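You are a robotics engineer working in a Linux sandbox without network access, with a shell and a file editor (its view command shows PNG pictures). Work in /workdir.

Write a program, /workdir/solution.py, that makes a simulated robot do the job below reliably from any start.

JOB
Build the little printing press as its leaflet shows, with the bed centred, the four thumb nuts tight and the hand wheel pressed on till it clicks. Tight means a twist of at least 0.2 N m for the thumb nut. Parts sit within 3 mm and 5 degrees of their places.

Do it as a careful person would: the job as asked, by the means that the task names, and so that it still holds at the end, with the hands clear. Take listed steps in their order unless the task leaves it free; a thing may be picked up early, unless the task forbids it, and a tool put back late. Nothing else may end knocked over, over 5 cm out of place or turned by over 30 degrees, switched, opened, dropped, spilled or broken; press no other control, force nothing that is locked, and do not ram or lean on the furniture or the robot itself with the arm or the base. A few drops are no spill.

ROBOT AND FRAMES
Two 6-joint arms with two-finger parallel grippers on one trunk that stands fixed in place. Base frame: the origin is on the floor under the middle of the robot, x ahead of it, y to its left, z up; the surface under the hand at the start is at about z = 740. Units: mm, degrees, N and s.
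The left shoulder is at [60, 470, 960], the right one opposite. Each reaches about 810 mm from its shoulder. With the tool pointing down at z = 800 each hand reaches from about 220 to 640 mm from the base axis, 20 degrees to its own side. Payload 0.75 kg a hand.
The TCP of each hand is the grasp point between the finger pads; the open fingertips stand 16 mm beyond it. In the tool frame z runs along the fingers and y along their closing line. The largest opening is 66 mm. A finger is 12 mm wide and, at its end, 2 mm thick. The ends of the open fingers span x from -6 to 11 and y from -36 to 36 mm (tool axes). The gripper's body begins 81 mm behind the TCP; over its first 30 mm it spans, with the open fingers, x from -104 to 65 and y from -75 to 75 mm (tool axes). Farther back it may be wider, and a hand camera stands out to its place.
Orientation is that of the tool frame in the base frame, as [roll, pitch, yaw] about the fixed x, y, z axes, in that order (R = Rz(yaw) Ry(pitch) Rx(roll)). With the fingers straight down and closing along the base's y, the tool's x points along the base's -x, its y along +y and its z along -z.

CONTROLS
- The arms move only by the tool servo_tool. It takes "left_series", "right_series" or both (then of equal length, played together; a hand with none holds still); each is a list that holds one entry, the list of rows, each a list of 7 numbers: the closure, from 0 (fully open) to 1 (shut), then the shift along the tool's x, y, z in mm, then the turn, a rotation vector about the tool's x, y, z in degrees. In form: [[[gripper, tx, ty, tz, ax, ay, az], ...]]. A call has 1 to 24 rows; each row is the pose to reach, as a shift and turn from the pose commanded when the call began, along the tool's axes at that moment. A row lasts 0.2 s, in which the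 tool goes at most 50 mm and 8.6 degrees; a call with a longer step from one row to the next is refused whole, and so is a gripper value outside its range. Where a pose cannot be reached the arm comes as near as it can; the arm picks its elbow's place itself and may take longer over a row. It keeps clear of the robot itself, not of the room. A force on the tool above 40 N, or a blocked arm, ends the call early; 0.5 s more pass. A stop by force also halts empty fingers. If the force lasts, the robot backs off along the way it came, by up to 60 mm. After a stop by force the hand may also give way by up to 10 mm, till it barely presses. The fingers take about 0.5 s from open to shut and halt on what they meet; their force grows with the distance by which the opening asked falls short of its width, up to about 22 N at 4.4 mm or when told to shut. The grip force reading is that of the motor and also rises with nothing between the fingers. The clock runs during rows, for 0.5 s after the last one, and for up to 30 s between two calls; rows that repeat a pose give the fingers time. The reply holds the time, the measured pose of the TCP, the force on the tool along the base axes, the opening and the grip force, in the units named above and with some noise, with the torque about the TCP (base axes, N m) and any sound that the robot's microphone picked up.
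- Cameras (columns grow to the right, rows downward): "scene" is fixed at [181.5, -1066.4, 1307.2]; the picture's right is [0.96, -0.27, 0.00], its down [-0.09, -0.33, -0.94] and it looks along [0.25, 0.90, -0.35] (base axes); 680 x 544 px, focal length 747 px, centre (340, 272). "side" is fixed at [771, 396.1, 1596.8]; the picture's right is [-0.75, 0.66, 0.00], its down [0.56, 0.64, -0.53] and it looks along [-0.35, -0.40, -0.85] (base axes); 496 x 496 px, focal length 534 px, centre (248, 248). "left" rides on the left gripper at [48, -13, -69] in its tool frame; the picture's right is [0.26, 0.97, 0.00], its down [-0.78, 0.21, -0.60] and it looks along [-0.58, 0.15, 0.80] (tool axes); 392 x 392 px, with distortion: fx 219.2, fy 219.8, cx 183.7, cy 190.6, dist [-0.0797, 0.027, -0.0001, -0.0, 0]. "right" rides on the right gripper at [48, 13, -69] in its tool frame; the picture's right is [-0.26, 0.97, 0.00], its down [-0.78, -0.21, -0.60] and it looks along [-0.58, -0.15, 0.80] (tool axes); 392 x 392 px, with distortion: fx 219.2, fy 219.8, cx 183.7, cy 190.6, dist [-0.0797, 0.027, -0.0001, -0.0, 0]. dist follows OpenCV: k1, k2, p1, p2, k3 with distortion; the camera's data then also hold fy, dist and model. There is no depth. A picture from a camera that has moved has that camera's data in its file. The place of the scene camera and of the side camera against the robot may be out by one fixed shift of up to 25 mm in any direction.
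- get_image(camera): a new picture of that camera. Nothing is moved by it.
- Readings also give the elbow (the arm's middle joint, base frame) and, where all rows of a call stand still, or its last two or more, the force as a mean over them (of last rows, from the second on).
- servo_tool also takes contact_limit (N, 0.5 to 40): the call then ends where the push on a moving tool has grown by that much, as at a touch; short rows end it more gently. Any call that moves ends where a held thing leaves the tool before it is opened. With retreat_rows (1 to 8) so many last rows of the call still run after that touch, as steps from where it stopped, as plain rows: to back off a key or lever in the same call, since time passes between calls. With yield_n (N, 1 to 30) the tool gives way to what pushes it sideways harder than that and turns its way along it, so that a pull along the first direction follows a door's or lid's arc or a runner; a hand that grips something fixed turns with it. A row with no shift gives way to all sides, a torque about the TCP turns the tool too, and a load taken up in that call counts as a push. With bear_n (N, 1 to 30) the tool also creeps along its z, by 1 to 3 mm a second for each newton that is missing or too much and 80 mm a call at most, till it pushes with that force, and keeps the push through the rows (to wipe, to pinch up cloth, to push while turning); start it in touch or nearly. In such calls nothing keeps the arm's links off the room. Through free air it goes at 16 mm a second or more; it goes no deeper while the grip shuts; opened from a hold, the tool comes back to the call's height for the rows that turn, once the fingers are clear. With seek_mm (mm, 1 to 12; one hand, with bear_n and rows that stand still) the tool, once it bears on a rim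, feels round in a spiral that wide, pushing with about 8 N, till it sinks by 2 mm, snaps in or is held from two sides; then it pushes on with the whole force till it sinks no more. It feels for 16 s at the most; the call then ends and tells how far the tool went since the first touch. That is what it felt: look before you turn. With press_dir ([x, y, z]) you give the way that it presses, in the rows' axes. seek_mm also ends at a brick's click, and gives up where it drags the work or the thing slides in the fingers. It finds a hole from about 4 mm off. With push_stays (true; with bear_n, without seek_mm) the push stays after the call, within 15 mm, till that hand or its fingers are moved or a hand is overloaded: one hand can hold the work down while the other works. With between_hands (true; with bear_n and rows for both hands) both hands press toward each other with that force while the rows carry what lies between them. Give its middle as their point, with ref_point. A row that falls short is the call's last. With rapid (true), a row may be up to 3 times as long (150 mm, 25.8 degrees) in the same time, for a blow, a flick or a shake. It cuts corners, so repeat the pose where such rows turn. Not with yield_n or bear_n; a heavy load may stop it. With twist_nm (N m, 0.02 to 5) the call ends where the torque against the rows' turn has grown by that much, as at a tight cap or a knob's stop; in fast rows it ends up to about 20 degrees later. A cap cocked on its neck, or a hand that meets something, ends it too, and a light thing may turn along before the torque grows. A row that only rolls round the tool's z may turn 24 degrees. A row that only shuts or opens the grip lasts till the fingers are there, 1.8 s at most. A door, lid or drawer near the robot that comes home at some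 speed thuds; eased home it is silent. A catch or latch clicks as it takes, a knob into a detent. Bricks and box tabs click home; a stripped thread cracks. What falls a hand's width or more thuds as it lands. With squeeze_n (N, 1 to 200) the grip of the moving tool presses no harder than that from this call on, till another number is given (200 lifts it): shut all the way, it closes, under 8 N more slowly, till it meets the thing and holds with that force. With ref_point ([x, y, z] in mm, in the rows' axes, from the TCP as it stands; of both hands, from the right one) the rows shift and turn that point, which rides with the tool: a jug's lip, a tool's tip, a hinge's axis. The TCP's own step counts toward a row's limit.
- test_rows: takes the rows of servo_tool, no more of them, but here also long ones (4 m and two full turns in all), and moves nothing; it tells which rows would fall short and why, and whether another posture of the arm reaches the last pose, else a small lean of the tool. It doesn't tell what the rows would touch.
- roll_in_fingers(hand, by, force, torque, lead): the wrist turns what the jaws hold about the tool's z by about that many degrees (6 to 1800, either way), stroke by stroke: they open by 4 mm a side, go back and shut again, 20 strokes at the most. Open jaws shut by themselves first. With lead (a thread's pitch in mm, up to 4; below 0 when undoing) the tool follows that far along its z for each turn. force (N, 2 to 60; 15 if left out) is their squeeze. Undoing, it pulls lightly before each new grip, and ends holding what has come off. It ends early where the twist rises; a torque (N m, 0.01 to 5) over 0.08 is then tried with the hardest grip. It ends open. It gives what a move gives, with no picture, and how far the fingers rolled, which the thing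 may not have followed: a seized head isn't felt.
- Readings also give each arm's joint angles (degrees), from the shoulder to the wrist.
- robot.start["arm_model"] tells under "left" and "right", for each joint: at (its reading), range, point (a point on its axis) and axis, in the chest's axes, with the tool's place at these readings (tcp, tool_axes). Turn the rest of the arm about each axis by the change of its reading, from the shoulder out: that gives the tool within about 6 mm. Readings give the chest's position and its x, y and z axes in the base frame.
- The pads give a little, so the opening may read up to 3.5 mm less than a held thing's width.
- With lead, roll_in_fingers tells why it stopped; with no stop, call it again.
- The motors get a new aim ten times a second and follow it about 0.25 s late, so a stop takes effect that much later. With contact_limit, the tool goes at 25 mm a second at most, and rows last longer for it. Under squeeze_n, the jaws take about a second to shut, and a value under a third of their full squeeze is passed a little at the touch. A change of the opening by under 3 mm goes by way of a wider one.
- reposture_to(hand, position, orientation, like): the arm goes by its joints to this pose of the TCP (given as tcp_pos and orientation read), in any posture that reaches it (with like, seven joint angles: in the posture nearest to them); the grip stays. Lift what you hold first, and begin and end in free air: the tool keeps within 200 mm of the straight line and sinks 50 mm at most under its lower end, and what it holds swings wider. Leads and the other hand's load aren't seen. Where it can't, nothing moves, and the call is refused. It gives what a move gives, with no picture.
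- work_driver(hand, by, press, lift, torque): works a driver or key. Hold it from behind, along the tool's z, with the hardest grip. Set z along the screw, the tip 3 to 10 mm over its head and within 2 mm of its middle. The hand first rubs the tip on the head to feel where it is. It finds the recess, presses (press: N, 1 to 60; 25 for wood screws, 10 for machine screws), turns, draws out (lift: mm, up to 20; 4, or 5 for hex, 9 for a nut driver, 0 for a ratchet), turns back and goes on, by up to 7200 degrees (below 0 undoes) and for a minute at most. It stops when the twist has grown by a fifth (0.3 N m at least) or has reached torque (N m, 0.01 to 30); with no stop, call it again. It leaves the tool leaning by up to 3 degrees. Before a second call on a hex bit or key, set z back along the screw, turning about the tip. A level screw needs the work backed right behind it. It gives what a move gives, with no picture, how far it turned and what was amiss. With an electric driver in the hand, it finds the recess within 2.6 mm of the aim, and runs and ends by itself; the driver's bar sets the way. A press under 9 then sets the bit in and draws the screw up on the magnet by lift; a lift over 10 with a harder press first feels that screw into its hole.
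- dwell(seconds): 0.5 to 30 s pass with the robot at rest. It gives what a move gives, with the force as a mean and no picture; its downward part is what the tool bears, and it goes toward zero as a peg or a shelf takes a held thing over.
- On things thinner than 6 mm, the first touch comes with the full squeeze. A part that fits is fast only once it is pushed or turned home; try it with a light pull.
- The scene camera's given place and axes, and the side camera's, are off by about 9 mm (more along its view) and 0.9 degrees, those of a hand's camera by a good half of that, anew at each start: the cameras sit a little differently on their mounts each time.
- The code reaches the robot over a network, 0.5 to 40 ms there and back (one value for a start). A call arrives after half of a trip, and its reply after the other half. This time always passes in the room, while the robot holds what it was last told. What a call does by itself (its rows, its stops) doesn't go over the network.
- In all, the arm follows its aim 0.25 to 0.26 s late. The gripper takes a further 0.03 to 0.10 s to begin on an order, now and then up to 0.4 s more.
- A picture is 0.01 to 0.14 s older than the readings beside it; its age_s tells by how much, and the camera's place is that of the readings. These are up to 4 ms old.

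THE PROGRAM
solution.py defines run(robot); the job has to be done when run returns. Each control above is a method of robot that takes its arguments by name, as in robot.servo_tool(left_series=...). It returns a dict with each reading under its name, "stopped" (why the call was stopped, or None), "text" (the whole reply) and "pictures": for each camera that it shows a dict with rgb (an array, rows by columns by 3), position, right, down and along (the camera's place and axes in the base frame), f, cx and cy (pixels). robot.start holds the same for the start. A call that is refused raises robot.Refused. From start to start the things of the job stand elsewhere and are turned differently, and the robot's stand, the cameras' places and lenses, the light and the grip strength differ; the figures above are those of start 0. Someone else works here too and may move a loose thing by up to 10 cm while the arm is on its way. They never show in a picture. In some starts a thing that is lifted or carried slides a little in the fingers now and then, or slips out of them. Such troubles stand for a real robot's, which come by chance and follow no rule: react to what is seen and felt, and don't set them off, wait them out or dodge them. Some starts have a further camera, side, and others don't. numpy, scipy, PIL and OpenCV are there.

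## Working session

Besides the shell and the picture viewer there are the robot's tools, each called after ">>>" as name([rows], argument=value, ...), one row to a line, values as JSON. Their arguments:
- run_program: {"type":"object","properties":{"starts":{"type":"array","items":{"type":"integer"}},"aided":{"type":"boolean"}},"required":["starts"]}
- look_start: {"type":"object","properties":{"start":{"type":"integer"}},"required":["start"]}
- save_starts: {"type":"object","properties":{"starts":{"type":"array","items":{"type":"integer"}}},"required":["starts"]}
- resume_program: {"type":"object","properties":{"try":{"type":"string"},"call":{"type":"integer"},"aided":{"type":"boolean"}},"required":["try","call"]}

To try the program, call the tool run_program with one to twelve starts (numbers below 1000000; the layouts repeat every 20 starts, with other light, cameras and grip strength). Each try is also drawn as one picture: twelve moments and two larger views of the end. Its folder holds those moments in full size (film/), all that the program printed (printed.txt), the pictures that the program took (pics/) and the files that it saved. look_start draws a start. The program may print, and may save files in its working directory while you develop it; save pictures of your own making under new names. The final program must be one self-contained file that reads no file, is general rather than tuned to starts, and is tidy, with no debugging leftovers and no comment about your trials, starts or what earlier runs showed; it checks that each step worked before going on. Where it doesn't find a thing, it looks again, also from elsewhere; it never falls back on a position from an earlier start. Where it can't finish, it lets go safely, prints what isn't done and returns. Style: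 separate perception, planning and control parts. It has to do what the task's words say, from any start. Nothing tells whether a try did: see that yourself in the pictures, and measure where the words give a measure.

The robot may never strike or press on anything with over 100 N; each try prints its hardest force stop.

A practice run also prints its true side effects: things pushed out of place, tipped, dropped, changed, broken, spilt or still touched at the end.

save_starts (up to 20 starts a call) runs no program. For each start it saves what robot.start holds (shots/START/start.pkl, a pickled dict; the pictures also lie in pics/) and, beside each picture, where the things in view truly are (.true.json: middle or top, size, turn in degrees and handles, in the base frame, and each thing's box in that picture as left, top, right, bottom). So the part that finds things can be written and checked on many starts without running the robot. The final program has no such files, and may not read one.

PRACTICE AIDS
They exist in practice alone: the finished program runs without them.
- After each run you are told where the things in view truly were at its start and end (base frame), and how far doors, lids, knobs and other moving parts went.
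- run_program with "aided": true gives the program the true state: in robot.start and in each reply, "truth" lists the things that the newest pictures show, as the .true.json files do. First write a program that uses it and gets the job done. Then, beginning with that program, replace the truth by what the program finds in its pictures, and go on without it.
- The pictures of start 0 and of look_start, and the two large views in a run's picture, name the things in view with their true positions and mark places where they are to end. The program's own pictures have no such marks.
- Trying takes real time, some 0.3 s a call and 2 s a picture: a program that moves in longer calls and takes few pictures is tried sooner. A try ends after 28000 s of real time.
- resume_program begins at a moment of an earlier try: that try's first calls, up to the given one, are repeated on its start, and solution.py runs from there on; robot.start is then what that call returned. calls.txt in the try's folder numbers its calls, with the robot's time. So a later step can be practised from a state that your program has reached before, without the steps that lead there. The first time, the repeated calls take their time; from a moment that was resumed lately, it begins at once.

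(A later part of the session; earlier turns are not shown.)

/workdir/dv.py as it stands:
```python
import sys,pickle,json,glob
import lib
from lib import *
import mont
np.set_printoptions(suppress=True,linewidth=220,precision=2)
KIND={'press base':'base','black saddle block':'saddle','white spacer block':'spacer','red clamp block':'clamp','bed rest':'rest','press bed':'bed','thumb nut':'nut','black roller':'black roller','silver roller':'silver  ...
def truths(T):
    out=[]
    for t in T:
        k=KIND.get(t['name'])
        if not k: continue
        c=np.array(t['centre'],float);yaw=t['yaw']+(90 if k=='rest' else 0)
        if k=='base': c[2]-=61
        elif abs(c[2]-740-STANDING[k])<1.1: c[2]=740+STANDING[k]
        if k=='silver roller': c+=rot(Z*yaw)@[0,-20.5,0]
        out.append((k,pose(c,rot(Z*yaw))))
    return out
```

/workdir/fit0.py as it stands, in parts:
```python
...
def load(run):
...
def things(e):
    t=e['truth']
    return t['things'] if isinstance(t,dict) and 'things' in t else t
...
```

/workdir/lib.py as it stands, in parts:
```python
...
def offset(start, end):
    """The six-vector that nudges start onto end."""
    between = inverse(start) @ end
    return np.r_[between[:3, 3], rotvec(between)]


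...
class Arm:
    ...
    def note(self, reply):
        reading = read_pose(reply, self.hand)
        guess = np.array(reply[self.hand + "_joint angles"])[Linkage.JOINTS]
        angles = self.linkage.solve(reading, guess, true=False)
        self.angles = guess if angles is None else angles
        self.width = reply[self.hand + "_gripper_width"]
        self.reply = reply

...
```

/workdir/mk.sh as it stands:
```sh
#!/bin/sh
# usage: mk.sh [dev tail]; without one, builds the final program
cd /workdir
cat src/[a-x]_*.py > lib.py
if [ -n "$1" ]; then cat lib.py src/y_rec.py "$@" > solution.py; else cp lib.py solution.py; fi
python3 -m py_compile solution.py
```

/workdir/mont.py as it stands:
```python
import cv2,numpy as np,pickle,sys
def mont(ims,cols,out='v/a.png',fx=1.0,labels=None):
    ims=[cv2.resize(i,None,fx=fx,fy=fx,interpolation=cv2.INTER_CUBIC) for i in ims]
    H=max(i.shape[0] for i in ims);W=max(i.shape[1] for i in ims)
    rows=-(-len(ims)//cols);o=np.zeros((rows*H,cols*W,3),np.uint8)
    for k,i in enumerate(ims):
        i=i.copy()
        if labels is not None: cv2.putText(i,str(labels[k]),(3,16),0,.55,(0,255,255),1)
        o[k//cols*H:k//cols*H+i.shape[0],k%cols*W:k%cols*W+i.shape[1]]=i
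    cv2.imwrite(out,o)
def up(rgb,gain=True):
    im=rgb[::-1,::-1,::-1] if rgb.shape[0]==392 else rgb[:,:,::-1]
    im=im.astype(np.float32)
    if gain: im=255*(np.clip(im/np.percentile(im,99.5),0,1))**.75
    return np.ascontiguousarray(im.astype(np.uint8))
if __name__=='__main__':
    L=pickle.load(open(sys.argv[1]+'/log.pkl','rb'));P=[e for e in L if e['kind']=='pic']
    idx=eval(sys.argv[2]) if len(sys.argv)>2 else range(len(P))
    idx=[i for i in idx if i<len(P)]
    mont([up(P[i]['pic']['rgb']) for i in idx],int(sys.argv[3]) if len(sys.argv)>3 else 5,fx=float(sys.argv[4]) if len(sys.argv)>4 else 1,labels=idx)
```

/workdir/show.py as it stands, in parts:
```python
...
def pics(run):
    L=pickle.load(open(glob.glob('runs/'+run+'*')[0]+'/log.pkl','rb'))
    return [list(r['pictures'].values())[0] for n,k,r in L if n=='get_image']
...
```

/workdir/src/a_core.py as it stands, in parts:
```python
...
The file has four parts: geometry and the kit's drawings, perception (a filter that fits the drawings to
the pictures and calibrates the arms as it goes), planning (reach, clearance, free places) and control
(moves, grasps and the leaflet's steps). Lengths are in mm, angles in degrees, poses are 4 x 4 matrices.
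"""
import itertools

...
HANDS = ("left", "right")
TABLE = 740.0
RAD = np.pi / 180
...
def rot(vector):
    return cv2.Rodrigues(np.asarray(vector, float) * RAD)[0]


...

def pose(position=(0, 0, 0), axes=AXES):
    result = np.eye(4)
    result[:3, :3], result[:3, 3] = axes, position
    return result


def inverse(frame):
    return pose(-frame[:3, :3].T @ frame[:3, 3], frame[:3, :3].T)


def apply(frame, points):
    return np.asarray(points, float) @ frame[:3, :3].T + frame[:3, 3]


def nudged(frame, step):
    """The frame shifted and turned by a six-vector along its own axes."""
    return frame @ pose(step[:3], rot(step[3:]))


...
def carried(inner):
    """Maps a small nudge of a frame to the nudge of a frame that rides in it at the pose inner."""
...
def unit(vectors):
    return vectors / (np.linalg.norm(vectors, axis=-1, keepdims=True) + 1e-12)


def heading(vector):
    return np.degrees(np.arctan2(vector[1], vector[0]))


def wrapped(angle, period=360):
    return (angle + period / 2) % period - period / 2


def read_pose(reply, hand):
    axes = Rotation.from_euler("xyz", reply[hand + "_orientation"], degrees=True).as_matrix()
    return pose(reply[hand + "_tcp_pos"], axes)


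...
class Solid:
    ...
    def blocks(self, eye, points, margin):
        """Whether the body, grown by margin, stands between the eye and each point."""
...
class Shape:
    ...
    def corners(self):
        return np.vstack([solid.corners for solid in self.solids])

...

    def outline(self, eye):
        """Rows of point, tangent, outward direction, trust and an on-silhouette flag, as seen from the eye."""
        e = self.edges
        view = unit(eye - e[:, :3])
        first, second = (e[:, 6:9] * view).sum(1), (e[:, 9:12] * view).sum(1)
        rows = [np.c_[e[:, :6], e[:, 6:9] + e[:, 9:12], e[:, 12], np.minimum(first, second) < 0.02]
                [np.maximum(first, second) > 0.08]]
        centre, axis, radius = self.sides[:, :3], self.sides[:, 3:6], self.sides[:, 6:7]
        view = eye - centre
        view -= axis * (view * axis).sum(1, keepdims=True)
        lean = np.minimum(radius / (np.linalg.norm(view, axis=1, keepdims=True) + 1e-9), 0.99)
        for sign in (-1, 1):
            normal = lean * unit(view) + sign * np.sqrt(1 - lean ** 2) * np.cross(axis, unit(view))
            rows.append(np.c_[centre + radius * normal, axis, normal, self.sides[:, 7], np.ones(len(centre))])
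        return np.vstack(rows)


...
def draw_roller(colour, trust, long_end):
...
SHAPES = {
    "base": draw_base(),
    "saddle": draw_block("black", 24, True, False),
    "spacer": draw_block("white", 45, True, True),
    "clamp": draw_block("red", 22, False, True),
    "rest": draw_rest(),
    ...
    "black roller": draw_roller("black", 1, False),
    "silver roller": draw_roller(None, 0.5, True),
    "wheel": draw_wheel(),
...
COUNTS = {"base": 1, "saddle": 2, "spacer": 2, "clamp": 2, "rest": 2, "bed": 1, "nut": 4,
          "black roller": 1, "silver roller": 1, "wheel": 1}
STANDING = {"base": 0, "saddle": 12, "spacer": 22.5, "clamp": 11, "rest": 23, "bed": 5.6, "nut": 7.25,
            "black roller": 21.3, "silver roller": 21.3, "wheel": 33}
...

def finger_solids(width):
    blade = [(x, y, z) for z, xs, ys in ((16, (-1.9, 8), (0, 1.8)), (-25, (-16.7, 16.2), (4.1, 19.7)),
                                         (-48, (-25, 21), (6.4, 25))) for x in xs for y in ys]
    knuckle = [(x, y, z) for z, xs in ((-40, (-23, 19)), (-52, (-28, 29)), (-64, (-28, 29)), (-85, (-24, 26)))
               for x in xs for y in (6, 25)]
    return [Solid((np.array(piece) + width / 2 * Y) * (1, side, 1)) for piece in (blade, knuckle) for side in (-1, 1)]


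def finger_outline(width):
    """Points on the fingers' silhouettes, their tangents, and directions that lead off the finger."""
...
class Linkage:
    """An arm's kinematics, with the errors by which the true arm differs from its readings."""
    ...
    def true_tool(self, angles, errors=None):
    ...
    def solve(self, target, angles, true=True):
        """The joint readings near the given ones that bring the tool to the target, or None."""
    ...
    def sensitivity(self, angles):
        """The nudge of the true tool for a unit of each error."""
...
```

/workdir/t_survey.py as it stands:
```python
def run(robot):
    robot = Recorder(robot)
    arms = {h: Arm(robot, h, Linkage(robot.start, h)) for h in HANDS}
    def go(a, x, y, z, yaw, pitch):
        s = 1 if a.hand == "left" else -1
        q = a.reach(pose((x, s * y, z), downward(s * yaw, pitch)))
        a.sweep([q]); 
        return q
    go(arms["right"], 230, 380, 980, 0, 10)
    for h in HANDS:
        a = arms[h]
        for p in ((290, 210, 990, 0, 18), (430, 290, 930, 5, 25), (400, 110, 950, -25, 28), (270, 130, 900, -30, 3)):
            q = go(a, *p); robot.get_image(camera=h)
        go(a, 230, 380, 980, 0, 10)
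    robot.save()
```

View /workdir/v/a.png

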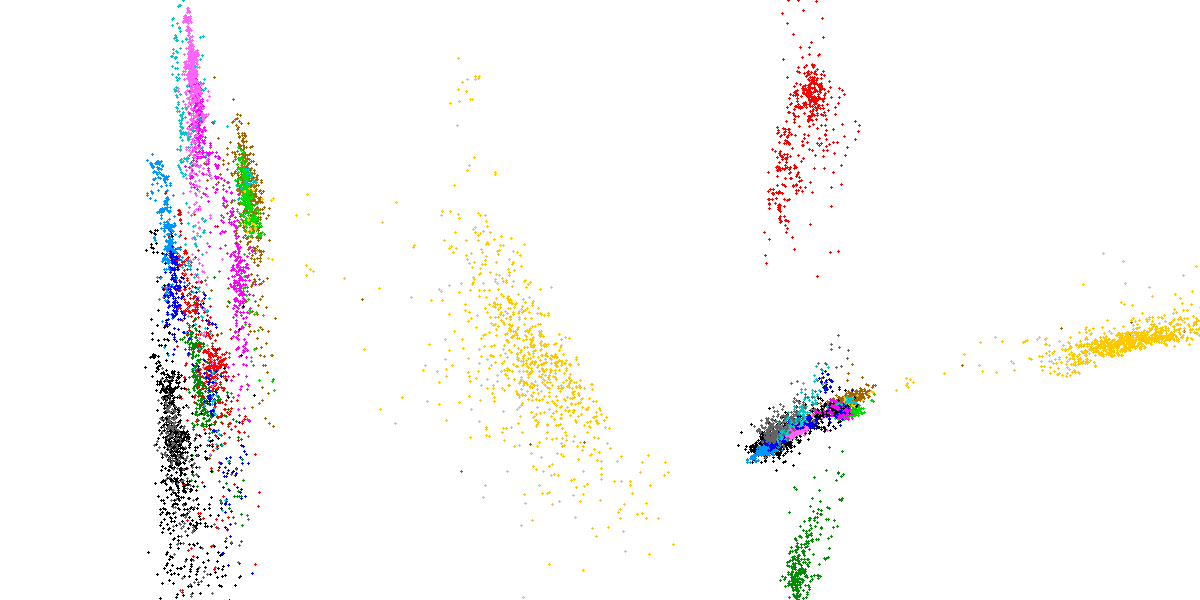

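```bash
cd /workdir && python3 - <<'E'
s=open('src/a_core.py').read()
a=s.index('    def outline(self, eye):');b=s.index('        centre, axis, radius = self.sides')
s=s[:a]+'''    def outline(self, eye):
        """Rows of point, tangent, outward direction, trust and whether the colour may end there, seen from the eye."""
        e = self.edges
        view = unit(eye - e[:, :3])
        first, second = (e[:, 6:9] * view).sum(1), (e[:, 9:12] * view).sum(1)
        silhouette, brim = np.minimum(first, second) < 0.02, np.abs(e[:, 8] - e[:, 11]) > 0.99
        outward = e[:, 6:9] + e[:, 9:12]
        outward[brim & ~silhouette, 2] = 0
        rows = [np.c_[e[:, :6], outward, e[:, 12], silhouette | brim][np.maximum(first, second) > 0.08]]
'''+s[b:]
s=s.replace('draw_roller(None, 0.5, True)','draw_roller("steel", 0.5, True)')
open('src/a_core.py','w').write(s)
E
cat > src/b_vision.py <<'E'


# ======================================================================================================
# Perception: one picture
# ======================================================================================================

# Colours against the table's, as means and spreads of log brightness, warmth (red against blue) and tint.
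PALETTE = {
    "table": ((0, 0, 0), (0.14, 0.03, 0.014)),
    "shade": ((-0.5, 0.03, 0), (0.35, 0.05, 0.025)),
    "cream": ((0.1, -0.01, -0.036), (0.18, 0.035, 0.014)),
    "white": ((0.42, -0.14, -0.027), (0.18, 0.045, 0.02)),
    "grey": ((-0.25, -0.22, -0.04), (0.26, 0.055, 0.025)),
    "black": ((-1.05, -0.19, -0.03), (0.36, 0.075, 0.04)),
    "green": ((-0.6, -0.14, -0.4), (0.35, 0.08, 0.12)),
    "red": ((-0.55, -0.12, 0.82), (0.4, 0.09, 0.22)),
    "yellow": ((-0.5, 0.75, -0.14), (0.4, 0.22, 0.09)),
}
TONES = np.array([[1 / 3, 1 / 3, 1 / 3], [0, 1, -1], [1, -1.4, 0.4]], np.float32)
CONTRASTS = np.array([[1 / 3, 1 / 3, 1 / 3], [0, 0.8, -0.8], [1, -1.4, 0.4]], np.float32)


def blurred(image, sigma):
    return cv2.GaussianBlur(image, (0, 0), sigma)


def sample(image, places):
    places = places.astype(np.float32)
    return cv2.remap(image, places[..., 0], places[..., 1], cv2.INTER_LINEAR, borderMode=cv2.BORDER_REPLICATE)


class View:
    """A hand camera's picture, and the fitting of drawings to it. Poses here are in the camera's frame."""

    def __init__(self, picture):
        self.rgb = picture["rgb"].astype(np.float32)
        self.size = self.rgb.shape[0]
        self.focal, self.centre = np.array([picture["f"], picture["fy"]]), np.array([picture["cx"], picture["cy"]])
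        self.bend = picture["dist"][:2]
        self.contrasts = blurred(self.rgb, 0.7) @ CONTRASTS.T
        self.colours = {}
        self.random = np.random.default_rng(0)

    def pixels(self, points):
        flat = points[..., :2] / np.maximum(points[..., 2:], 1)
        square = np.minimum((flat ** 2).sum(-1, keepdims=True), 3)
        return self.centre + self.focal * flat * (1 + square * (self.bend[0] + square * self.bend[1]))

    def rays(self, pixels):
        rays = np.concatenate([(pixels - self.centre) / self.focal, np.ones_like(pixels[..., :1])], -1)
        for _ in range(4):
            rays[..., :2] += (pixels - self.pixels(rays)) / self.focal
        return rays

    def grid(self):
        """The rays through every fourth pixel."""
        return self.rays(np.stack(np.meshgrid(*[np.arange(1.5, self.size, 4)] * 2), -1))

    def shows(self, points):
        pixels = self.pixels(points)
        return (points[:, 2] > 10) & (pixels > 4).all(1) & (pixels < (self.size - 5, self.size - 18)).all(1)

    def classify(self, table):
        """Works out how likely each pixel has each colour, given the grid's cells that should show bare table."""
        tones = np.log(blurred(self.rgb, 1.0) + 8) @ TONES.T
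        coarse = cv2.resize(tones, table.shape, interpolation=cv2.INTER_AREA)
        usual = local = np.median(coarse[table] if table.sum() > 50 else coarse.reshape(-1, 3), 0)
        for spreads in ((0.5, 0.06, 0.025), (0.2, 0.05, 0.015)):
            weight = table * np.exp(-0.5 * (((coarse - local) / spreads) ** 2).sum(-1))
            local = (blurred(coarse * weight[..., None], 9) + 0.003 * usual) / (blurred(weight, 9)[..., None] + 0.003)
        self.tones = tones - cv2.resize(local.astype(np.float32), tones.shape[:2])
        odds = {name: (1 + (((self.tones - np.float32(mean)) / np.float32(spread)) ** 2).sum(-1) / 8) ** -5.5
                / np.float32(np.prod(spread)) for name, (mean, spread) in PALETTE.items()}
        total = sum(odds.values()) + 0.05
        self.colours = {(name, 0): value / total for name, value in odds.items()}
        self.colours["steel", 0] = self.colours["white", 0] + self.colours["grey", 0]

    def colour(self, name, blur):
        if (name, blur) not in self.colours:
            image = np.log(self.contrasts[..., 0] + 10) * -1 if name == "dark" else self.colours[name, 0]
            self.colours[name, blur] = blurred(image, blur)
        return self.colours[name, blur]

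    def trace(self, rows, frame):
        """Each outline point's pixel, outward normal, length per mm, and motion for a nudge of the frame."""
        points = apply(frame, rows[:, :3])
        pixels = self.pixels(points)
        slopes = np.stack([(self.pixels(points + 0.01 * axis) - pixels) * 100 for axis in frame[:3, :3].T], -1)
        along, outward = np.einsum("nij,nj->ni", slopes, rows[:, 3:6]), np.einsum("nij,nj->ni", slopes, rows[:, 6:9])
        normals = unit(along)[:, ::-1] * (1, -1)
        normals *= np.where((normals * outward).sum(1, keepdims=True) < 0, -1, 1)
        motion = np.concatenate([slopes, np.cross(rows[:, None, :3], slopes) * RAD], -1)
        return pixels, normals, np.linalg.norm(along, axis=1), motion

    def match(self, colour, pixels, normals, weights, blur):
        """How well outlines (one in each row of pixels) have the colour inside and not outside, up to 1."""
        image, depth = self.colour(colour, blur), (0.8 + blur) * normals
        return (sample(image, pixels - depth) - sample(image, pixels + depth)).clip(-1, 1) @ (weights / weights.sum())

    def search(self, rows, colour, frame, cov):
        """The nudge, among those that cov allows, that lays the outline best round its colour."""
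        rows = rows[(rows[:, 10] > 0) & (rows[:, 9] > 0.35)]
        rows = rows[::len(rows) // 90 + 1]
        if len(rows) < 6:
            return np.zeros(6)
        pixels, normals, lengths, motion = self.trace(rows, frame)
        values, vectors = np.linalg.eigh(cov)
        root = vectors * np.sqrt(values.clip(0))
        _, sizes, ways = np.linalg.svd(motion.reshape(-1, 6) @ root / np.sqrt(len(rows)), full_matrices=False)
        root, sizes = root @ ways[sizes > 0.7].T, sizes[sizes > 0.7]
        best = np.zeros((1, len(sizes)))
        for blur in (8, 4, 2, 1):
            if len(sizes) and blur < max(sizes[0] / 1.3, 1.1):
                spread = np.minimum(1.3, (1e3 if len(best) == 1 else 1.5 * blur) / sizes)
                draws = np.vstack([best, np.repeat(best, 900 // len(best), 0)
                                   + self.random.normal(size=(900, len(sizes))) * spread])
                score = self.match(colour, pixels + np.einsum("nij,kj->kni", motion @ root, draws), normals,
                                   lengths * rows[:, 9], blur) - 0.002 * (draws ** 2).sum(1)
                best = draws[np.argsort(-score)[:6]]
        return root @ best[0]

    def edges(self, pixels, normals, reach):
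        """How far along each normal the nearest clear edge lies, and its contrast."""
        steps = np.arange(-reach - 1, reach + 1.01, 0.5)
        places = pixels[:, None] + steps[:, None] * normals[:, None]
        profile = sum(sample(self.contrasts, places + k * normals[:, None, ::-1] * (1, -1)) for k in (-1, 0, 1)) / 3
        slope, steps = np.linalg.norm(profile[:, 2:] - profile[:, :-2], axis=2), steps[2:-2]
        before, here, after = slope[:, :-2], slope[:, 1:-1], slope[:, 2:]
        peaks = here * (here >= before) * (here > after)
        chosen = np.arange(len(pixels)), np.argmax(peaks * np.exp(-0.5 * (steps / reach) ** 2), 1)
        fine = 0.25 * (before - after)[chosen] / np.minimum((before - 2 * here + after)[chosen], -1e-6)
        return steps[chosen[1]] + fine.clip(-0.5, 0.5), peaks[chosen] / (profile[..., 0].mean(1) + 15)

    def fit(self, visible, colour, frame, cov, spacing=2.5):
        """Fits the outline that visible(frame) gives, starting from the frame and within cov."""
        rows, _ = visible(frame)
        step = self.search(rows, colour, frame, cov)
        rows, share = visible(nudged(frame, step))
        if len(rows) < 12:
            return None
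        faint = 0.012 if colour == "cream" else 0.025
        for reach in (4, 3, 2.5, 2, 2):
            pixels, normals, lengths, motion = self.trace(rows, nudged(frame, step))
            gaps, contrast = self.edges(pixels, normals, reach)
            slopes = np.einsum("ni,nij->nj", normals, motion)
            worth = rows[:, 9] * np.minimum(lengths * spacing / 4, 1.5)
            weights = worth * (contrast / faint / 4 - 0.2).clip(0, 1) / (1 + (gaps * 4 / reach) ** 2) / 0.35 ** 2
            info, pull = slopes.T @ (slopes * weights[:, None]), slopes.T @ (weights * (gaps + slopes @ step))
            step = cov @ np.linalg.solve(np.eye(6) + info @ cov, pull)
        rim = worth * rows[:, 10] + 1e-9
        support = rim @ ((np.abs(gaps) < 1.1) & (contrast > faint)) / rim.sum()
        likeness = self.match(colour, pixels[None], normals, rim * (rows[:, 9] > 0.35) + 1e-9, 1)[0]
        bias = 0.08 + 0.0008 * np.linalg.norm(apply(frame, rows[:, :3].mean(0)))
        radius = max(rows[:, :3].std(0).max() * 1.7, 8)
        temper = np.eye(6) + info * np.repeat([bias, bias / radius / RAD], 3) ** 2
        return Fit(nudged(frame, step), np.linalg.solve(temper, info), np.linalg.solve(temper, pull),
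                   support, likeness, share, 4 * rim.sum())


# info and pull are the normal equations for the nudge; support is the share of the outline that lies on edges,
# likeness tells how well the colour ends there, share is how much of it shows, and length is that in pixels.
Fit = collections.namedtuple("Fit", "frame info pull support likeness share length")


# ======================================================================================================
# Perception: the scene
# ======================================================================================================

WORK_LOW, WORK_HIGH = np.array([170.0, -365]), np.array([715.0, 520])
ORDER = ("base", "clamp", "spacer", "saddle", "rest", "wheel", "black roller", "nut", "bed", "silver roller")


def spreads(*values):
    return np.diag(np.square(values, dtype=float))


class Thing:
    """A part, with its pose in whatever holds it: the table (None), the base, or a hand (by its name)."""

    def __init__(self, kind, slot):
        self.kind, self.shape, self.slot = kind, SHAPES[kind], slot
        self.holder, self.local = None, np.eye(4)
        self.fit = None         # in the newest picture
        self.lost = False

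    def __repr__(self):
        return self.kind


class Scene:
    """A Kalman filter over the poses of all things and the errors of both arms."""

    def __init__(self, start):
        self.linkages = {hand: Linkage(start, hand) for hand in HANDS}
        self.slots = {hand: np.arange(Linkage.SIZE) + i * Linkage.SIZE for i, hand in enumerate(HANDS)}
        self.mounts, self.angles, self.looked, self.bends = {}, {}, {}, {}
        for hand in HANDS:
            picture = start["pictures"][hand]
            axes = Rotation.from_matrix(np.array([picture[k] for k in ("right", "down", "along")]).T).as_matrix()
            self.mounts[hand] = inverse(read_pose(start, hand)) @ pose(picture["position"], axes)
            self.angles[hand] = self.looked[hand] = self.linkages[hand].home
        self.cov = spreads(*np.tile(Linkage.SPREAD, 2))
        self.things = []
        self.finger_looks = dict.fromkeys(HANDS, 0)

    def find(self, kind):
        return [thing for thing in self.things if thing.kind == kind]

    def frame(self, item):
        """Where a thing, a hand's tool or the room (None) is."""
        if item is None:
            return np.eye(4)
        if item in HANDS:
            return self.linkages[item].true_tool(self.angles[item])
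        return self.frame(item.holder) @ item.local

    def mount(self, hand):
        return nudged(self.mounts[hand], self.linkages[hand].errors[Linkage.MOUNT])

    def camera(self, hand):
        return self.frame(hand) @ self.mount(hand)

    def gain(self, item):
        """The nudge of an item's frame for a change of the filter's state."""
        gain = np.zeros((6, len(self.cov)))
        if item in HANDS:
            if item not in self.bends or self.bends[item][0] is not self.angles[item]:
                self.bends[item] = self.angles[item], self.linkages[item].sensitivity(self.angles[item])
            gain[:, self.slots[item]] = self.bends[item][1]
        elif item is not None:
            gain = carried(item.local) @ self.gain(item.holder)
            gain[:, item.slot] += np.eye(6)
        return gain

    def camera_gain(self, hand, seen):
        """The nudge of a frame that rides with the camera at the pose seen."""
        gain = carried(self.mount(hand)) @ self.gain(hand)
        gain[:, self.slots[hand][Linkage.MOUNT]] += np.eye(6)
        return carried(seen) @ gain

    def update(self, gain, info, pull):
        across = self.cov @ gain.T
        weight = across @ np.linalg.inv(np.eye(6) + info @ gain @ across)
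        change = weight @ pull
        self.cov -= weight @ info @ across.T
        self.cov = (self.cov + self.cov.T) / 2
        for hand in HANDS:
            self.linkages[hand].errors += change[self.slots[hand]]
        for thing in self.things:
            thing.local = nudged(thing.local, change[thing.slot])

    def loosen(self, thing, cov):
        self.cov[np.ix_(thing.slot, thing.slot)] += cov

    def put(self, thing, holder, local, cov):
        """Forgets what was known of a thing's pose and sets it anew."""
        thing.holder, thing.local, thing.lost = holder, local, False
        self.cov[thing.slot], self.cov[:, thing.slot] = 0, 0
        self.loosen(thing, cov)

    def hand_over(self, thing, holder):
        """Keeps a thing where it is and lets it ride with another holder from now on."""
        local = inverse(self.frame(holder)) @ self.frame(thing)
        change = np.eye(len(self.cov))
        change[thing.slot] = self.gain(thing) - carried(local) @ self.gain(holder)
        self.cov = change @ self.cov @ change.T
        thing.holder, thing.local = holder, local

    def add(self, kind):
        thing = Thing(kind, np.arange(6) + len(self.cov))
        self.cov = np.pad(self.cov, (0, 6))
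        self.things.append(thing)
        return thing

    def observe(self, hand, width, picture, doubted=None):
        """Takes in a picture. doubted maps things to what their covariance may have grown by."""
        self.forget_play(hand)
        view, doubted = View(picture), doubted or {}
        if self.finger_looks[hand] < 4 and width > 30 and all(thing.holder != hand for thing in self.things):
            self.fit_fingers(view, hand, width)
        view.classify(self.bare_table(view, hand, width))
        for thing in self.things:
            thing.fit = None
        for thing in sorted(self.things, key=lambda t: (t.holder != hand, t in doubted, ORDER.index(t.kind))):
            self.track(view, hand, width, thing, doubted.get(thing))
        self.discover(view, hand, width)
        return view

    def forget_play(self, hand):
        """The part of the arm's error that changes with its posture fades as it moves."""
        kept = np.exp(-np.linalg.norm(self.angles[hand] - self.looked[hand]) / 25)
        slots = self.slots[hand][Linkage.PLAY]
        self.cov[slots] *= kept
        self.cov[:, slots] *= kept
        self.cov[slots, slots] += (1 - kept ** 2) * Linkage.SPREAD[Linkage.PLAY] ** 2
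        self.linkages[hand].errors[Linkage.PLAY] *= kept
        self.looked[hand] = self.angles[hand]

    def fit_fingers(self, view, hand, width):
        rows = finger_outline(width)

        def visible(frame):
            return rows[view.shows(apply(frame, rows[:, :3]))], 1.0

        seen = inverse(self.mount(hand))
        gain = self.gain(hand) - self.camera_gain(hand, seen)
        fit = view.fit(visible, "dark", seen, gain @ self.cov @ gain.T + spreads(0.3, 0.3, 0.3, 0, 0, 0))
        if fit and fit.support > 0.72:
            self.update(gain, fit.info / 2, fit.pull / 2)
            self.finger_looks[hand] += 1

    def screens(self, hand, width, besides=None):
        """What can stand in the camera's way: solids, the way into their frame, and a safety margin."""
        camera = self.camera(hand)
        return [(finger_solids(width), self.mount(hand), 1.2)] + [
            (thing.shape.solids, inverse(self.frame(thing)) @ camera, 0.8)
            for thing in self.things if thing is not besides and not thing.lost]

    def bare_table(self, view, hand, width):
        """The cells of the picture's grid that look at the table and at no known thing."""
        camera, rays = self.camera(hand), view.grid()
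        drop = np.maximum(-rays @ camera[2, :3], 1e-3)
        points = (rays * ((camera[2, 3] - TABLE) / drop)[..., None]).reshape(-1, 3)
        places = apply(camera, points)[:, :2]
        bare = (places > WORK_LOW - 20).all(1) & (places < WORK_HIGH).all(1) & view.shows(points)
        bare[bare] = ~hidden(points[bare], self.screens(hand, width), 2)
        return bare.reshape(drop.shape)

    def visibility(self, view, shape, screens):
        def visible(frame):
            rows = shape.outline(inverse(frame)[:3, 3])
            rows = rows[~hidden(apply(frame, rows[:, :3]), [(shape.solids, inverse(frame), -0.4)])]
            points = apply(frame, rows[:, :3])
            shown = view.shows(points)
            shown[shown] = ~hidden(points[shown], screens)
            return rows[shown], rows[shown, 9].sum() / (rows[:, 9].sum() + 1e-9)
        return visible

    def track(self, view, hand, width, thing, doubt):
        seen = inverse(self.camera(hand)) @ self.frame(thing)
        distance = np.linalg.norm(seen[:3, 3])
        if thing.lost or distance > 520 or not view.shows(apply(seen, thing.shape.edges[:, :3])).any():
            return
        gain = self.gain(thing) - self.camera_gain(hand, seen)
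        expected = gain @ self.cov @ gain.T
        if doubt is None and thing.holder is None:
            doubt = spreads(2, 2, 0, 0, 0, 2)
        visible = self.visibility(view, thing.shape, self.screens(hand, width, thing))
        fit = view.fit(visible, thing.shape.colour, seen, 1.5 * expected + (0 if doubt is None else doubt),
                       thing.shape.step)
        if fit is None or fit.length < 25:
            return
        if not convincing(fit, 0):
            thing.lost = thing.holder is None and fit.share > 0.7 and distance < 380 and not convincing(fit, -0.15)
            return
        surprise = fit.pull @ np.linalg.lstsq(fit.info + fit.info @ expected @ fit.info, fit.pull, rcond=1e-9)[0]
        if surprise > 25:
            if doubt is None or fit.share < 0.4:
                return
            self.loosen(thing, doubt * 4)
        self.update(gain, fit.info, fit.pull)
        thing.fit = fit

    def discover(self, view, hand, width):
        """Looks for the things that are not known or not where they were."""
        for kinds in (["base"], ["wheel"], ORDER):
            kinds = [kind for kind in kinds if sum(not t.lost for t in self.find(kind)) < COUNTS[kind]]
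            if not kinds:
                continue
            camera, screens = self.camera(hand), self.screens(hand, width)
            bare = cv2.resize(self.bare_table(view, hand, width).astype(np.float32), (view.size,) * 2)
            found = [(kind, self.examine(view, camera, screens, kind, place))
                     for kind in kinds for place in self.patches(view, camera, bare, kind)]
            for kind, fit in sorted((f for f in found if f[1]), key=lambda f: -f[1].support - f[1].likeness):
                self.adopt(view, hand, width, kind, camera @ fit.frame)

    @staticmethod
    def patches(view, camera, bare, kind):
        """Places on the table where the picture has much of a kind's colour."""
        shape = SHAPES[kind]
        image = blurred(view.colour(shape.colour, 1) * bare, 12 if kind in ("base", "bed") else 4)
        peaks = np.argwhere((image >= cv2.dilate(image, np.ones((21, 21)))) & (image > 0.3))
        places = []
        for row, column in sorted(peaks, key=lambda p: -image[p[0], p[1]])[:6]:
            ray = camera[:3, :3] @ view.rays(np.array([[column, row]], float))[0]
            height = TABLE + STANDING[kind] + 0.5 * shape.solids[0].corners[:, 2].max()
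            place = camera[:3, 3] + ray * (height - camera[2, 3]) / min(ray[2], -1e-3)
            if np.linalg.norm(place - camera[:3, 3]) < 470 and all(np.linalg.norm(place - p) > 20 for p in places):
                places.append(place)
        return places

    def examine(self, view, camera, screens, kind, place):
        """Tries a kind of thing in all turns near a place; returns its fit if it is convincing."""
        shape, trials = SHAPES[kind], []
        visible = self.visibility(view, shape, screens)
        span = np.ptp(shape.solids[0].corners, axis=0) * 0.4 + 4
        shifts = np.array(list(itertools.product(np.linspace(-1, 1, 11), np.linspace(-1, 1, 15), [0]))) * span
        for yaw in TURNS[kind]:
            seen = inverse(camera) @ pose((*place[:2], TABLE + STANDING[kind]), rot(Z * yaw))
            rows = shape.outline(inverse(seen)[:3, 3])
            rows = rows[(rows[:, 10] > 0) & (rows[:, 9] > 0.35)]
            rows = rows[::len(rows) // 50 + 1]
            _, normals, lengths, _ = view.trace(rows, seen)
            scores = view.match(shape.colour, view.pixels(apply(seen, rows[:, :3] + shifts[:, None])), normals,
                                lengths * rows[:, 9], 4 if kind == "base" else 2)
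            trials.append((scores.max(), seen @ pose(shifts[scores.argmax()])))
        score, seen = max(trials, key=lambda trial: trial[0])
        if score < 0.12:
            return None
        fits = [view.fit(visible, shape.colour, seen @ pose(axes=rot(Z * yaw)), first_spread(kind), shape.step)
                for yaw in ((0, 90) if kind == "base" else (0,))]
        fits = [fit for fit in fits if fit and fit.share > 0.7 and convincing(fit, 0.08)]
        return max(fits, key=lambda fit: np.trace(fit.info)) if fits else None

    def adopt(self, view, hand, width, kind, frame):
        others = [thing for thing in self.things if not thing.lost]
        inside = (frame[:2, 3] > WORK_LOW).all() and (frame[:2, 3] < WORK_HIGH).all()
        core = apply(frame, 0.6 * SHAPES[kind].solids[0].corners * (1, 1, 0.1) * np.array([1, 0.5, 0])[:, None, None])
        if not inside or sum(thing.kind == kind for thing in others) == COUNTS[kind] or any(
                thing.shape.solids[0].distance(apply(inverse(self.frame(thing)), core)).min() < 2 for thing in others):
            return
        lost = [thing for thing in self.find(kind) if thing.lost]
        thing = min(lost, key=lambda t: np.linalg.norm(t.local[:3, 3] - frame[:3, 3])) if lost else self.add(kind)
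        standing = pose((*frame[:2, 3], TABLE + STANDING[kind]), rot(Z * heading(frame[:3, 0])))
        lie = 1.5 if kind in ("wheel", "black roller", "silver roller") else 0.2
        self.put(thing, None, standing, spreads(40, 40, lie, lie, lie, 20))
        seen = inverse(self.camera(hand)) @ standing
        visible = self.visibility(view, thing.shape, self.screens(hand, width, thing))
        thing.fit = view.fit(visible, thing.shape.colour, seen, first_spread(kind) / 9, thing.shape.step)
        if thing.fit:
            self.update(self.gain(thing) - self.camera_gain(hand, seen), thing.fit.info, thing.fit.pull)


# The turns in which a kind is looked for: its symmetry leaves no others, or its stand holds it along y.
TURNS = {kind: range(-180, 0, 12) for kind in ("saddle", "spacer", "clamp", "rest", "bed")}
TURNS.update({"base": range(-135, -45, 9), "nut": [0], "wheel": (165, 180, 195),
              "black roller": range(135, 226, 15), "silver roller": range(135, 226, 15)})


def first_spread(kind):
    return spreads(6, 6, 3, 2, 2, 4) if kind == "base" else spreads(3, 3, 3, 2, 2, 0.1 if kind == "nut" else 5)


def convincing(fit, margin):
    return fit.support > 0.55 + margin and fit.likeness > 0.22 + margin


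def hidden(points, screens, extra=0.0):
    """Which points, in the camera's frame, lie behind any of the screens."""
    result = np.zeros(len(points), bool)
    for solids, way, margin in screens:
        inner = apply(way, points)
        for solid in solids:
            result |= solid.blocks(way[:3, 3], inner, margin + extra)
    return result
E
sed -i 's/^import itertools$/import collections\nimport functools\nimport itertools/' src/a_core.py
python3 - <<'E'
s=open('/workdir/src/a_core.py').read()
s=s.replace('def finger_solids(width):','@functools.lru_cache(64)\ndef finger_solids(width):')
open('/workdir/src/a_core.py','w').write(s)
E
cat >> dv.py <<'E'
def draw(S,view,hand,width,fx=2):
    im=cv2.resize(np.ascontiguousarray(mont.up(view.rgb)[::-1,::-1]),None,fx=fx,fy=fx,interpolation=cv2.INTER_CUBIC)
    def dots(P,col):
        for p in view.pixels(P): cv2.circle(im,tuple((((p+.5)*fx-.5)*8).astype(int)),7,col,-1,16,3)
    P=apply(inverse(S.mount(hand)),finger_outline(width)[:,:3]);dots(P[view.shows(P)],(255,255,0))
    for t in S.things:
        seen=inverse(S.camera(hand))@S.frame(t);rows,_=S.visibility(view,t.shape,S.screens(hand,width,t))(seen)
        dots(apply(seen,rows[:,:3]),(0,0,255) if t.lost else (0,255,0) if t.fit else (255,0,255))
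    return np.ascontiguousarray(im[::-1,::-1])
def compare(S,T,show=True):
    TT=truths(T);A=[];B=[];nm=[];Yw=[]
    for t in S.things:
        c=[M for k,M in TT if k==t.kind]
        if c:
            F=S.frame(t);M=min(c,key=lambda M:np.linalg.norm(M[:3,3]-F[:3,3]));A.append(F[:3,3]);B.append(M[:3,3]);nm.append(t.kind+'?'*int(t.lost));Yw.append(0 if t.kind=='nut' else wrapped(heading(F[:3,0])-heading(M[:3,0]),180))
    A,B=np.array(A),np.array(B);d=A-B;m=np.median(d,0)
    ok=np.linalg.norm(d-m,axis=1)<15;Rr=Rotation.align_vectors(A[ok]-A[ok].mean(0),B[ok]-B[ok].mean(0))[0];e=A-A[ok].mean(0)-Rr.apply(B-B[ok].mean(0));ya=Rr.as_rotvec(degrees=True)[2]
    miss=[k for k in COUNTS for i in range(COUNTS[k]-len(S.find(k)))]
    if show: print('shift',m.round(1),'rms %.1f'%np.sqrt(np.median((e**2).sum(1))),'bad',[(n,x.round(1).tolist(),round(y-ya,1)) for n,x,y in zip(nm,e,Yw) if np.linalg.norm(x)>2.5 or abs(y-ya)>2.5 or '?' in n],'missing',miss)
def looks(run):
    L=pickle.load(open(run+'/log.pkl','rb'));st=last=L[0][2];out=[];K={h:Linkage(st,h) for h in HANDS}
    for n,kw,r in L[1:]:
        if n!='get_image': last=r;continue
        h=kw['camera'];q=K[h].solve(read_pose(last,h),np.array(last[h+'_joint angles'])[Linkage.JOINTS],False)
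        out.append((h,q,last[h+'_gripper_width'],r['pictures'][h]))
    return st,out
E
cat > tv.py <<'E'
from dv import *
import time
runs=sorted(glob.glob('runs/'+sys.argv[1]+'*'))
for run in runs:
    st,LK=looks(run);S=Scene(st);ims=[];t0=time.time()
    for h,q,w,p in LK:
        S.angles[h]=q;v=S.observe(h,w,p)
        if len(runs)==1:
            print(h,S.finger_looks[h],' '.join(f'{t.kind[:6]}:{t.fit.support:.2f}/{t.fit.likeness:.2f}' for t in S.things if t.fit));ims.append(draw(S,v,h,w,2))
    print(run[-7:],'%.0fs'%(time.time()-t0),list(S.finger_looks.values()),end=' ');compare(S,st['truth'])
if ims: mont.mont([ims[i] for i in eval(sys.argv[2])],2 if len(eval(sys.argv[2]))<5 else 4,fx=1 if len(eval(sys.argv[2]))<5 else .5)
E
./mk.sh t_survey.py; python3 tv.py 011_start24 "range(8)"
```

```text
left 1 spacer:0.74/0.56 nut:0.47/0.04 nut:0.45/0.09 clamp:0.72/0.28 saddle:0.35/0.31 rest:0.51/0.28 wheel:0.49/0.23
left 2 nut:0.88/0.61 nut:0.93/0.64 saddle:0.84/0.42 rest:0.67/0.49 bed:0.86/0.40
left 3 nut:0.92/0.60 nut:0.95/0.64 rest:0.91/0.34 wheel:0.82/0.50 bed:0.95/0.55 base:0.65/0.64 nut:0.89/0.61 nut:0.90/0.59
left 4 spacer:0.82/0.43 clamp:0.98/0.46 rest:0.83/0.42 bed:0.62/0.31 base:0.59/0.66 nut:0.90/0.51 nut:0.94/0.53
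right 1 wheel:0.97/0.57 base:0.56/0.53 nut:0.89/0.61 spacer:0.78/0.60 saddle:0.99/0.36 rest:0.80/0.38 clamp:0.76/0.43
right 2 wheel:0.92/0.63 nut:0.92/0.52 rest:0.79/0.38
right 3 nut:0.89/0.70 rest:0.84/0.47 wheel:0.89/0.67 base:0.65/0.60 nut:0.93/0.65 nut:0.92/0.61 saddle:0.97/0.49 clamp:0.83/0.53 black :0.76/0.36
right 4 nut:0.85/0.57 base:0.62/0.61 nut:0.83/0.64 nut:0.97/0.64 spacer:0.99/0.67 saddle:0.90/0.36 clamp:1.00/0.44 black :0.68/0.39
start24 11s [4, 4] shift [ 0.5 -3.1 -0. ] rms 2.1 bad [('nut', [-4.3, -5.3, -0.1], np.float64(0.1)), ('saddle', [-27.3, 9.2, 0.1], np.float64(-1.0)), ('base', [-5.2, -3.1, 0.0], np.float64(90.0)), ('rest', [2.5, 1.5, -0.4], np.float64(0.5)), ('clamp', [2.4, 1.3, -0.3], np.float64(0.8)), ('black roller', [-4.0, 3.2, 1.2], np.float64(2.3))] missing ['silver roller']
```

View /workdir/v/a.png

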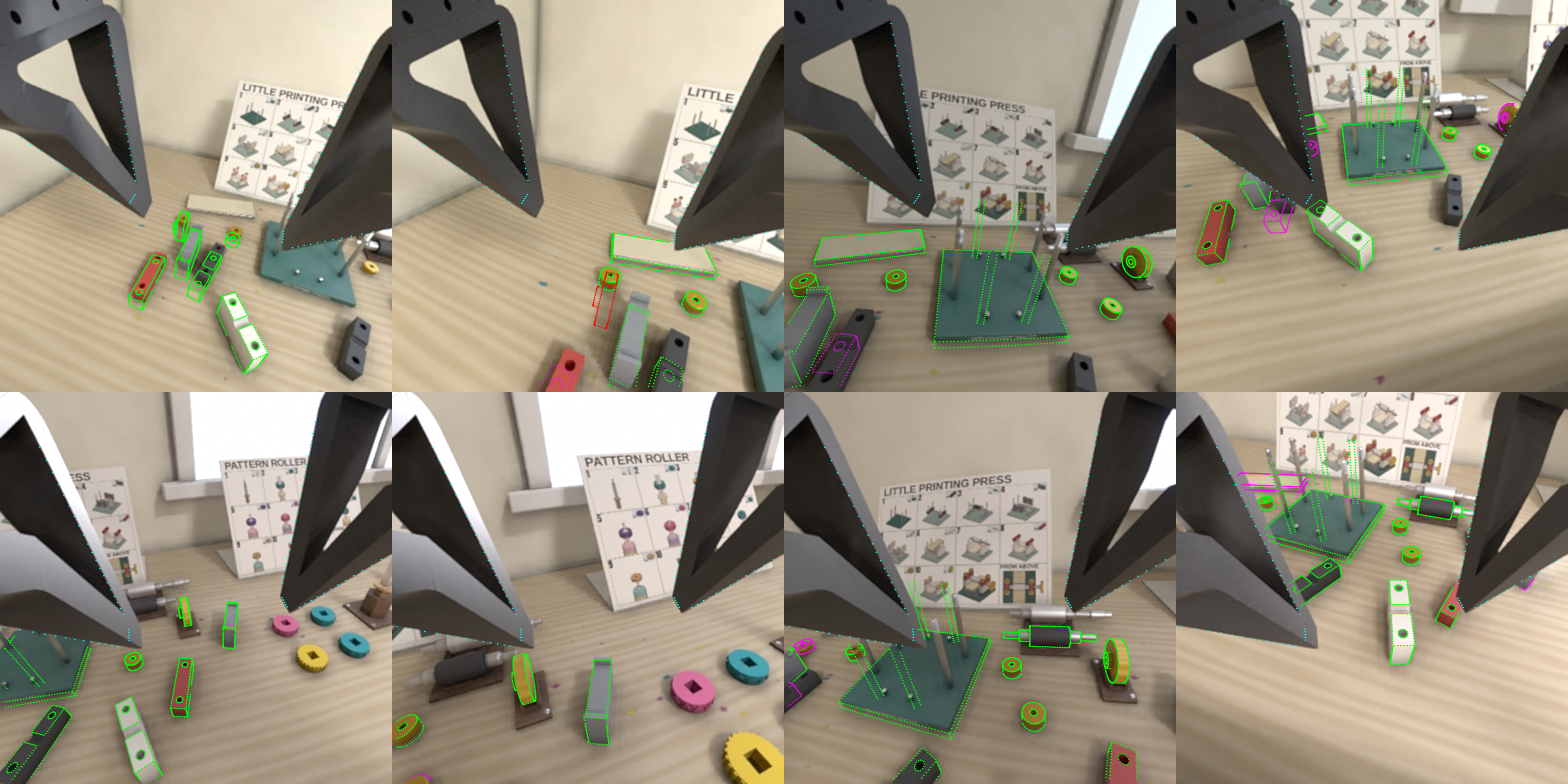

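```bash
cd /workdir && python3 - <<'E'
s=open('src/b_vision.py').read()
def rep(a,b,n=1):
    global s
    assert a in s,a
    s=s.replace(a,b,n)
rep('''self.colours["white", 0] + self.colours["grey", 0]
''','''self.colours["white", 0] + self.colours["grey", 0]
        self.colours["dark", 0] = np.maximum(-self.tones[..., 0] / 0.9, -self.tones[..., 1] / 0.16).clip(0, 1)
''')
rep('''            image = np.log(self.contrasts[..., 0] + 10) * -1 if name == "dark" else self.colours[name, 0]
            self.colours[name, blur] = blurred(image, blur)''','''            self.colours[name, blur] = blurred(self.colours[name, 0], blur)''')
rep('''        if self.finger_looks[hand] < 4 and width > 30 and all(thing.holder != hand for thing in self.things):
            self.fit_fingers(view, hand, width)
        view.classify(self.bare_table(view, hand, width))
''','''        view.classify(self.bare_table(view, hand, width))
        if self.finger_looks[hand] < 4 and width > 30 and all(thing.holder != hand for thing in self.things):
            self.fit_fingers(view, hand, width)
''')
rep('''        return Fit(nudged(frame, step), np.linalg.solve(temper, info), np.linalg.solve(temper, pull),
                   support, likeness, share, 4 * rim.sum())
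''','''        return Fit(nudged(frame, step), np.linalg.solve(temper, info), np.linalg.solve(temper, pull - info @ step),
                   support, likeness, share, 4 * rim.sum())
''')
a=s.index('# info and pull');b=s.index('# =====',a)
s=s[:a]+'''class Fit(collections.namedtuple("Fit", "frame info rest support likeness share length")):
    """A fitted outline: info and rest are the normal equations for a further nudge of its frame. Support is the
    part of it that lies on edges, likeness how well its colour ends there, share how much shows (length pixels)."""

    def pull(self, expected):
        return self.rest + self.info @ offset(expected, self.frame)

    def convincing(self, margin=0.0):
        return self.support > 0.58 + margin and self.likeness > 0.2 + margin / 2


'''+s[b:]
a=s.index('def convincing(fit');b=s.index('def hidden');s=s[:a]+s[b:]
rep('fit.info / 2, fit.pull / 2','fit.info / 2, fit.pull(seen) / 2')
rep('if not convincing(fit, 0):','if not fit.convincing():')
rep('not convincing(fit, -0.15)','not fit.convincing(-0.1)')
rep('''        surprise = fit.pull @ np.linalg.lstsq(fit.info + fit.info @ expected @ fit.info, fit.pull, rcond=1e-9)[0]
''','''        pull = fit.pull(seen)
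        surprise = pull @ np.linalg.lstsq(fit.info + fit.info @ expected @ fit.info, pull, rcond=1e-9)[0]
''')
rep('self.update(gain, fit.info, fit.pull)\n        thing.fit','self.update(gain, fit.info, pull)\n        thing.fit')
rep('convincing(fit, 0.08)','fit.convincing(0.14)')
rep('key=lambda fit: np.trace(fit.info))','key=lambda fit: fit.support)')
rep('self.adopt(view, hand, width, kind, camera @ fit.frame)','self.adopt(hand, kind, fit)')
rep('''    def adopt(self, view, hand, width, kind, frame):
''','''    def adopt(self, hand, kind, fit):
        camera = self.camera(hand)
        frame = camera @ fit.frame
        ray = frame[:3, 3] - camera[:3, 3]
        frame = pose(frame[:3, 3] + ray * (TABLE + STANDING[kind] - frame[2, 3]) / ray[2], rot(Z * heading(frame[:3, 0])))
''')
a=s.index('        standing = pose((*frame');b=s.index('# The turns in')
s=s[:a]+'''        lie = 1.5 if kind in ("wheel", "black roller", "silver roller") else 0.2
        self.put(thing, None, frame, spreads(40, 40, lie, lie, lie, 20))
        seen = inverse(camera) @ frame
        self.update(self.gain(thing) - self.camera_gain(hand, seen), fit.info, fit.pull(seen))
        thing.fit = fit


'''+s[b:]
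open('src/b_vision.py','w').write(s)
E
sed -i 's/round(y-ya,1))/round(float(y-ya),1))/' dv.py
./mk.sh t_survey.py; python3 tv.py 011_start24 "range(8)"
```

```text
left 1 nut:0.90/0.68 spacer:0.90/0.62 nut:0.82/0.68 clamp:0.92/0.40 saddle:0.82/0.48 rest:0.82/0.42
left 2 nut:0.96/0.62 nut:0.91/0.58 clamp:1.00/0.38 saddle:0.97/0.40 rest:0.91/0.50 bed:0.79/0.49
left 3 nut:0.94/0.64 nut:0.90/0.62 saddle:0.68/0.37 rest:0.88/0.34 bed:0.95/0.54 base:0.78/0.65 wheel:0.93/0.49 nut:0.91/0.59 nut:0.88/0.61
left 4 spacer:0.93/0.53 clamp:0.97/0.45 saddle:0.96/0.34 rest:0.81/0.41 bed:0.91/0.50 base:0.72/0.66 nut:0.95/0.54 nut:0.94/0.51 saddle:0.74/0.27
right 1 base:0.65/0.54 wheel:1.00/0.63 nut:0.88/0.60 saddle:1.00/0.39 spacer:0.80/0.62 rest:0.94/0.39 clamp:0.83/0.40
right 2 wheel:0.93/0.63 nut:0.95/0.50 rest:0.78/0.38
right 3 nut:0.87/0.56 saddle:0.83/0.40 rest:0.88/0.43 base:0.69/0.53 wheel:0.89/0.67 nut:0.92/0.60 nut:0.94/0.64 saddle:0.97/0.49 clamp:0.83/0.52 black :0.81/0.38
right 4 nut:0.89/0.60 base:0.69/0.57 nut:0.97/0.64 nut:0.85/0.64 saddle:0.97/0.42 spacer:0.98/0.67 clamp:1.00/0.44 black :0.66/0.39
start24 8s [4, 4] shift [ 1.9  2.1 -0. ] rms 0.8 bad [('black roller', [-3.5, 1.5, 2.0], 0.4)] missing ['silver roller']
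```

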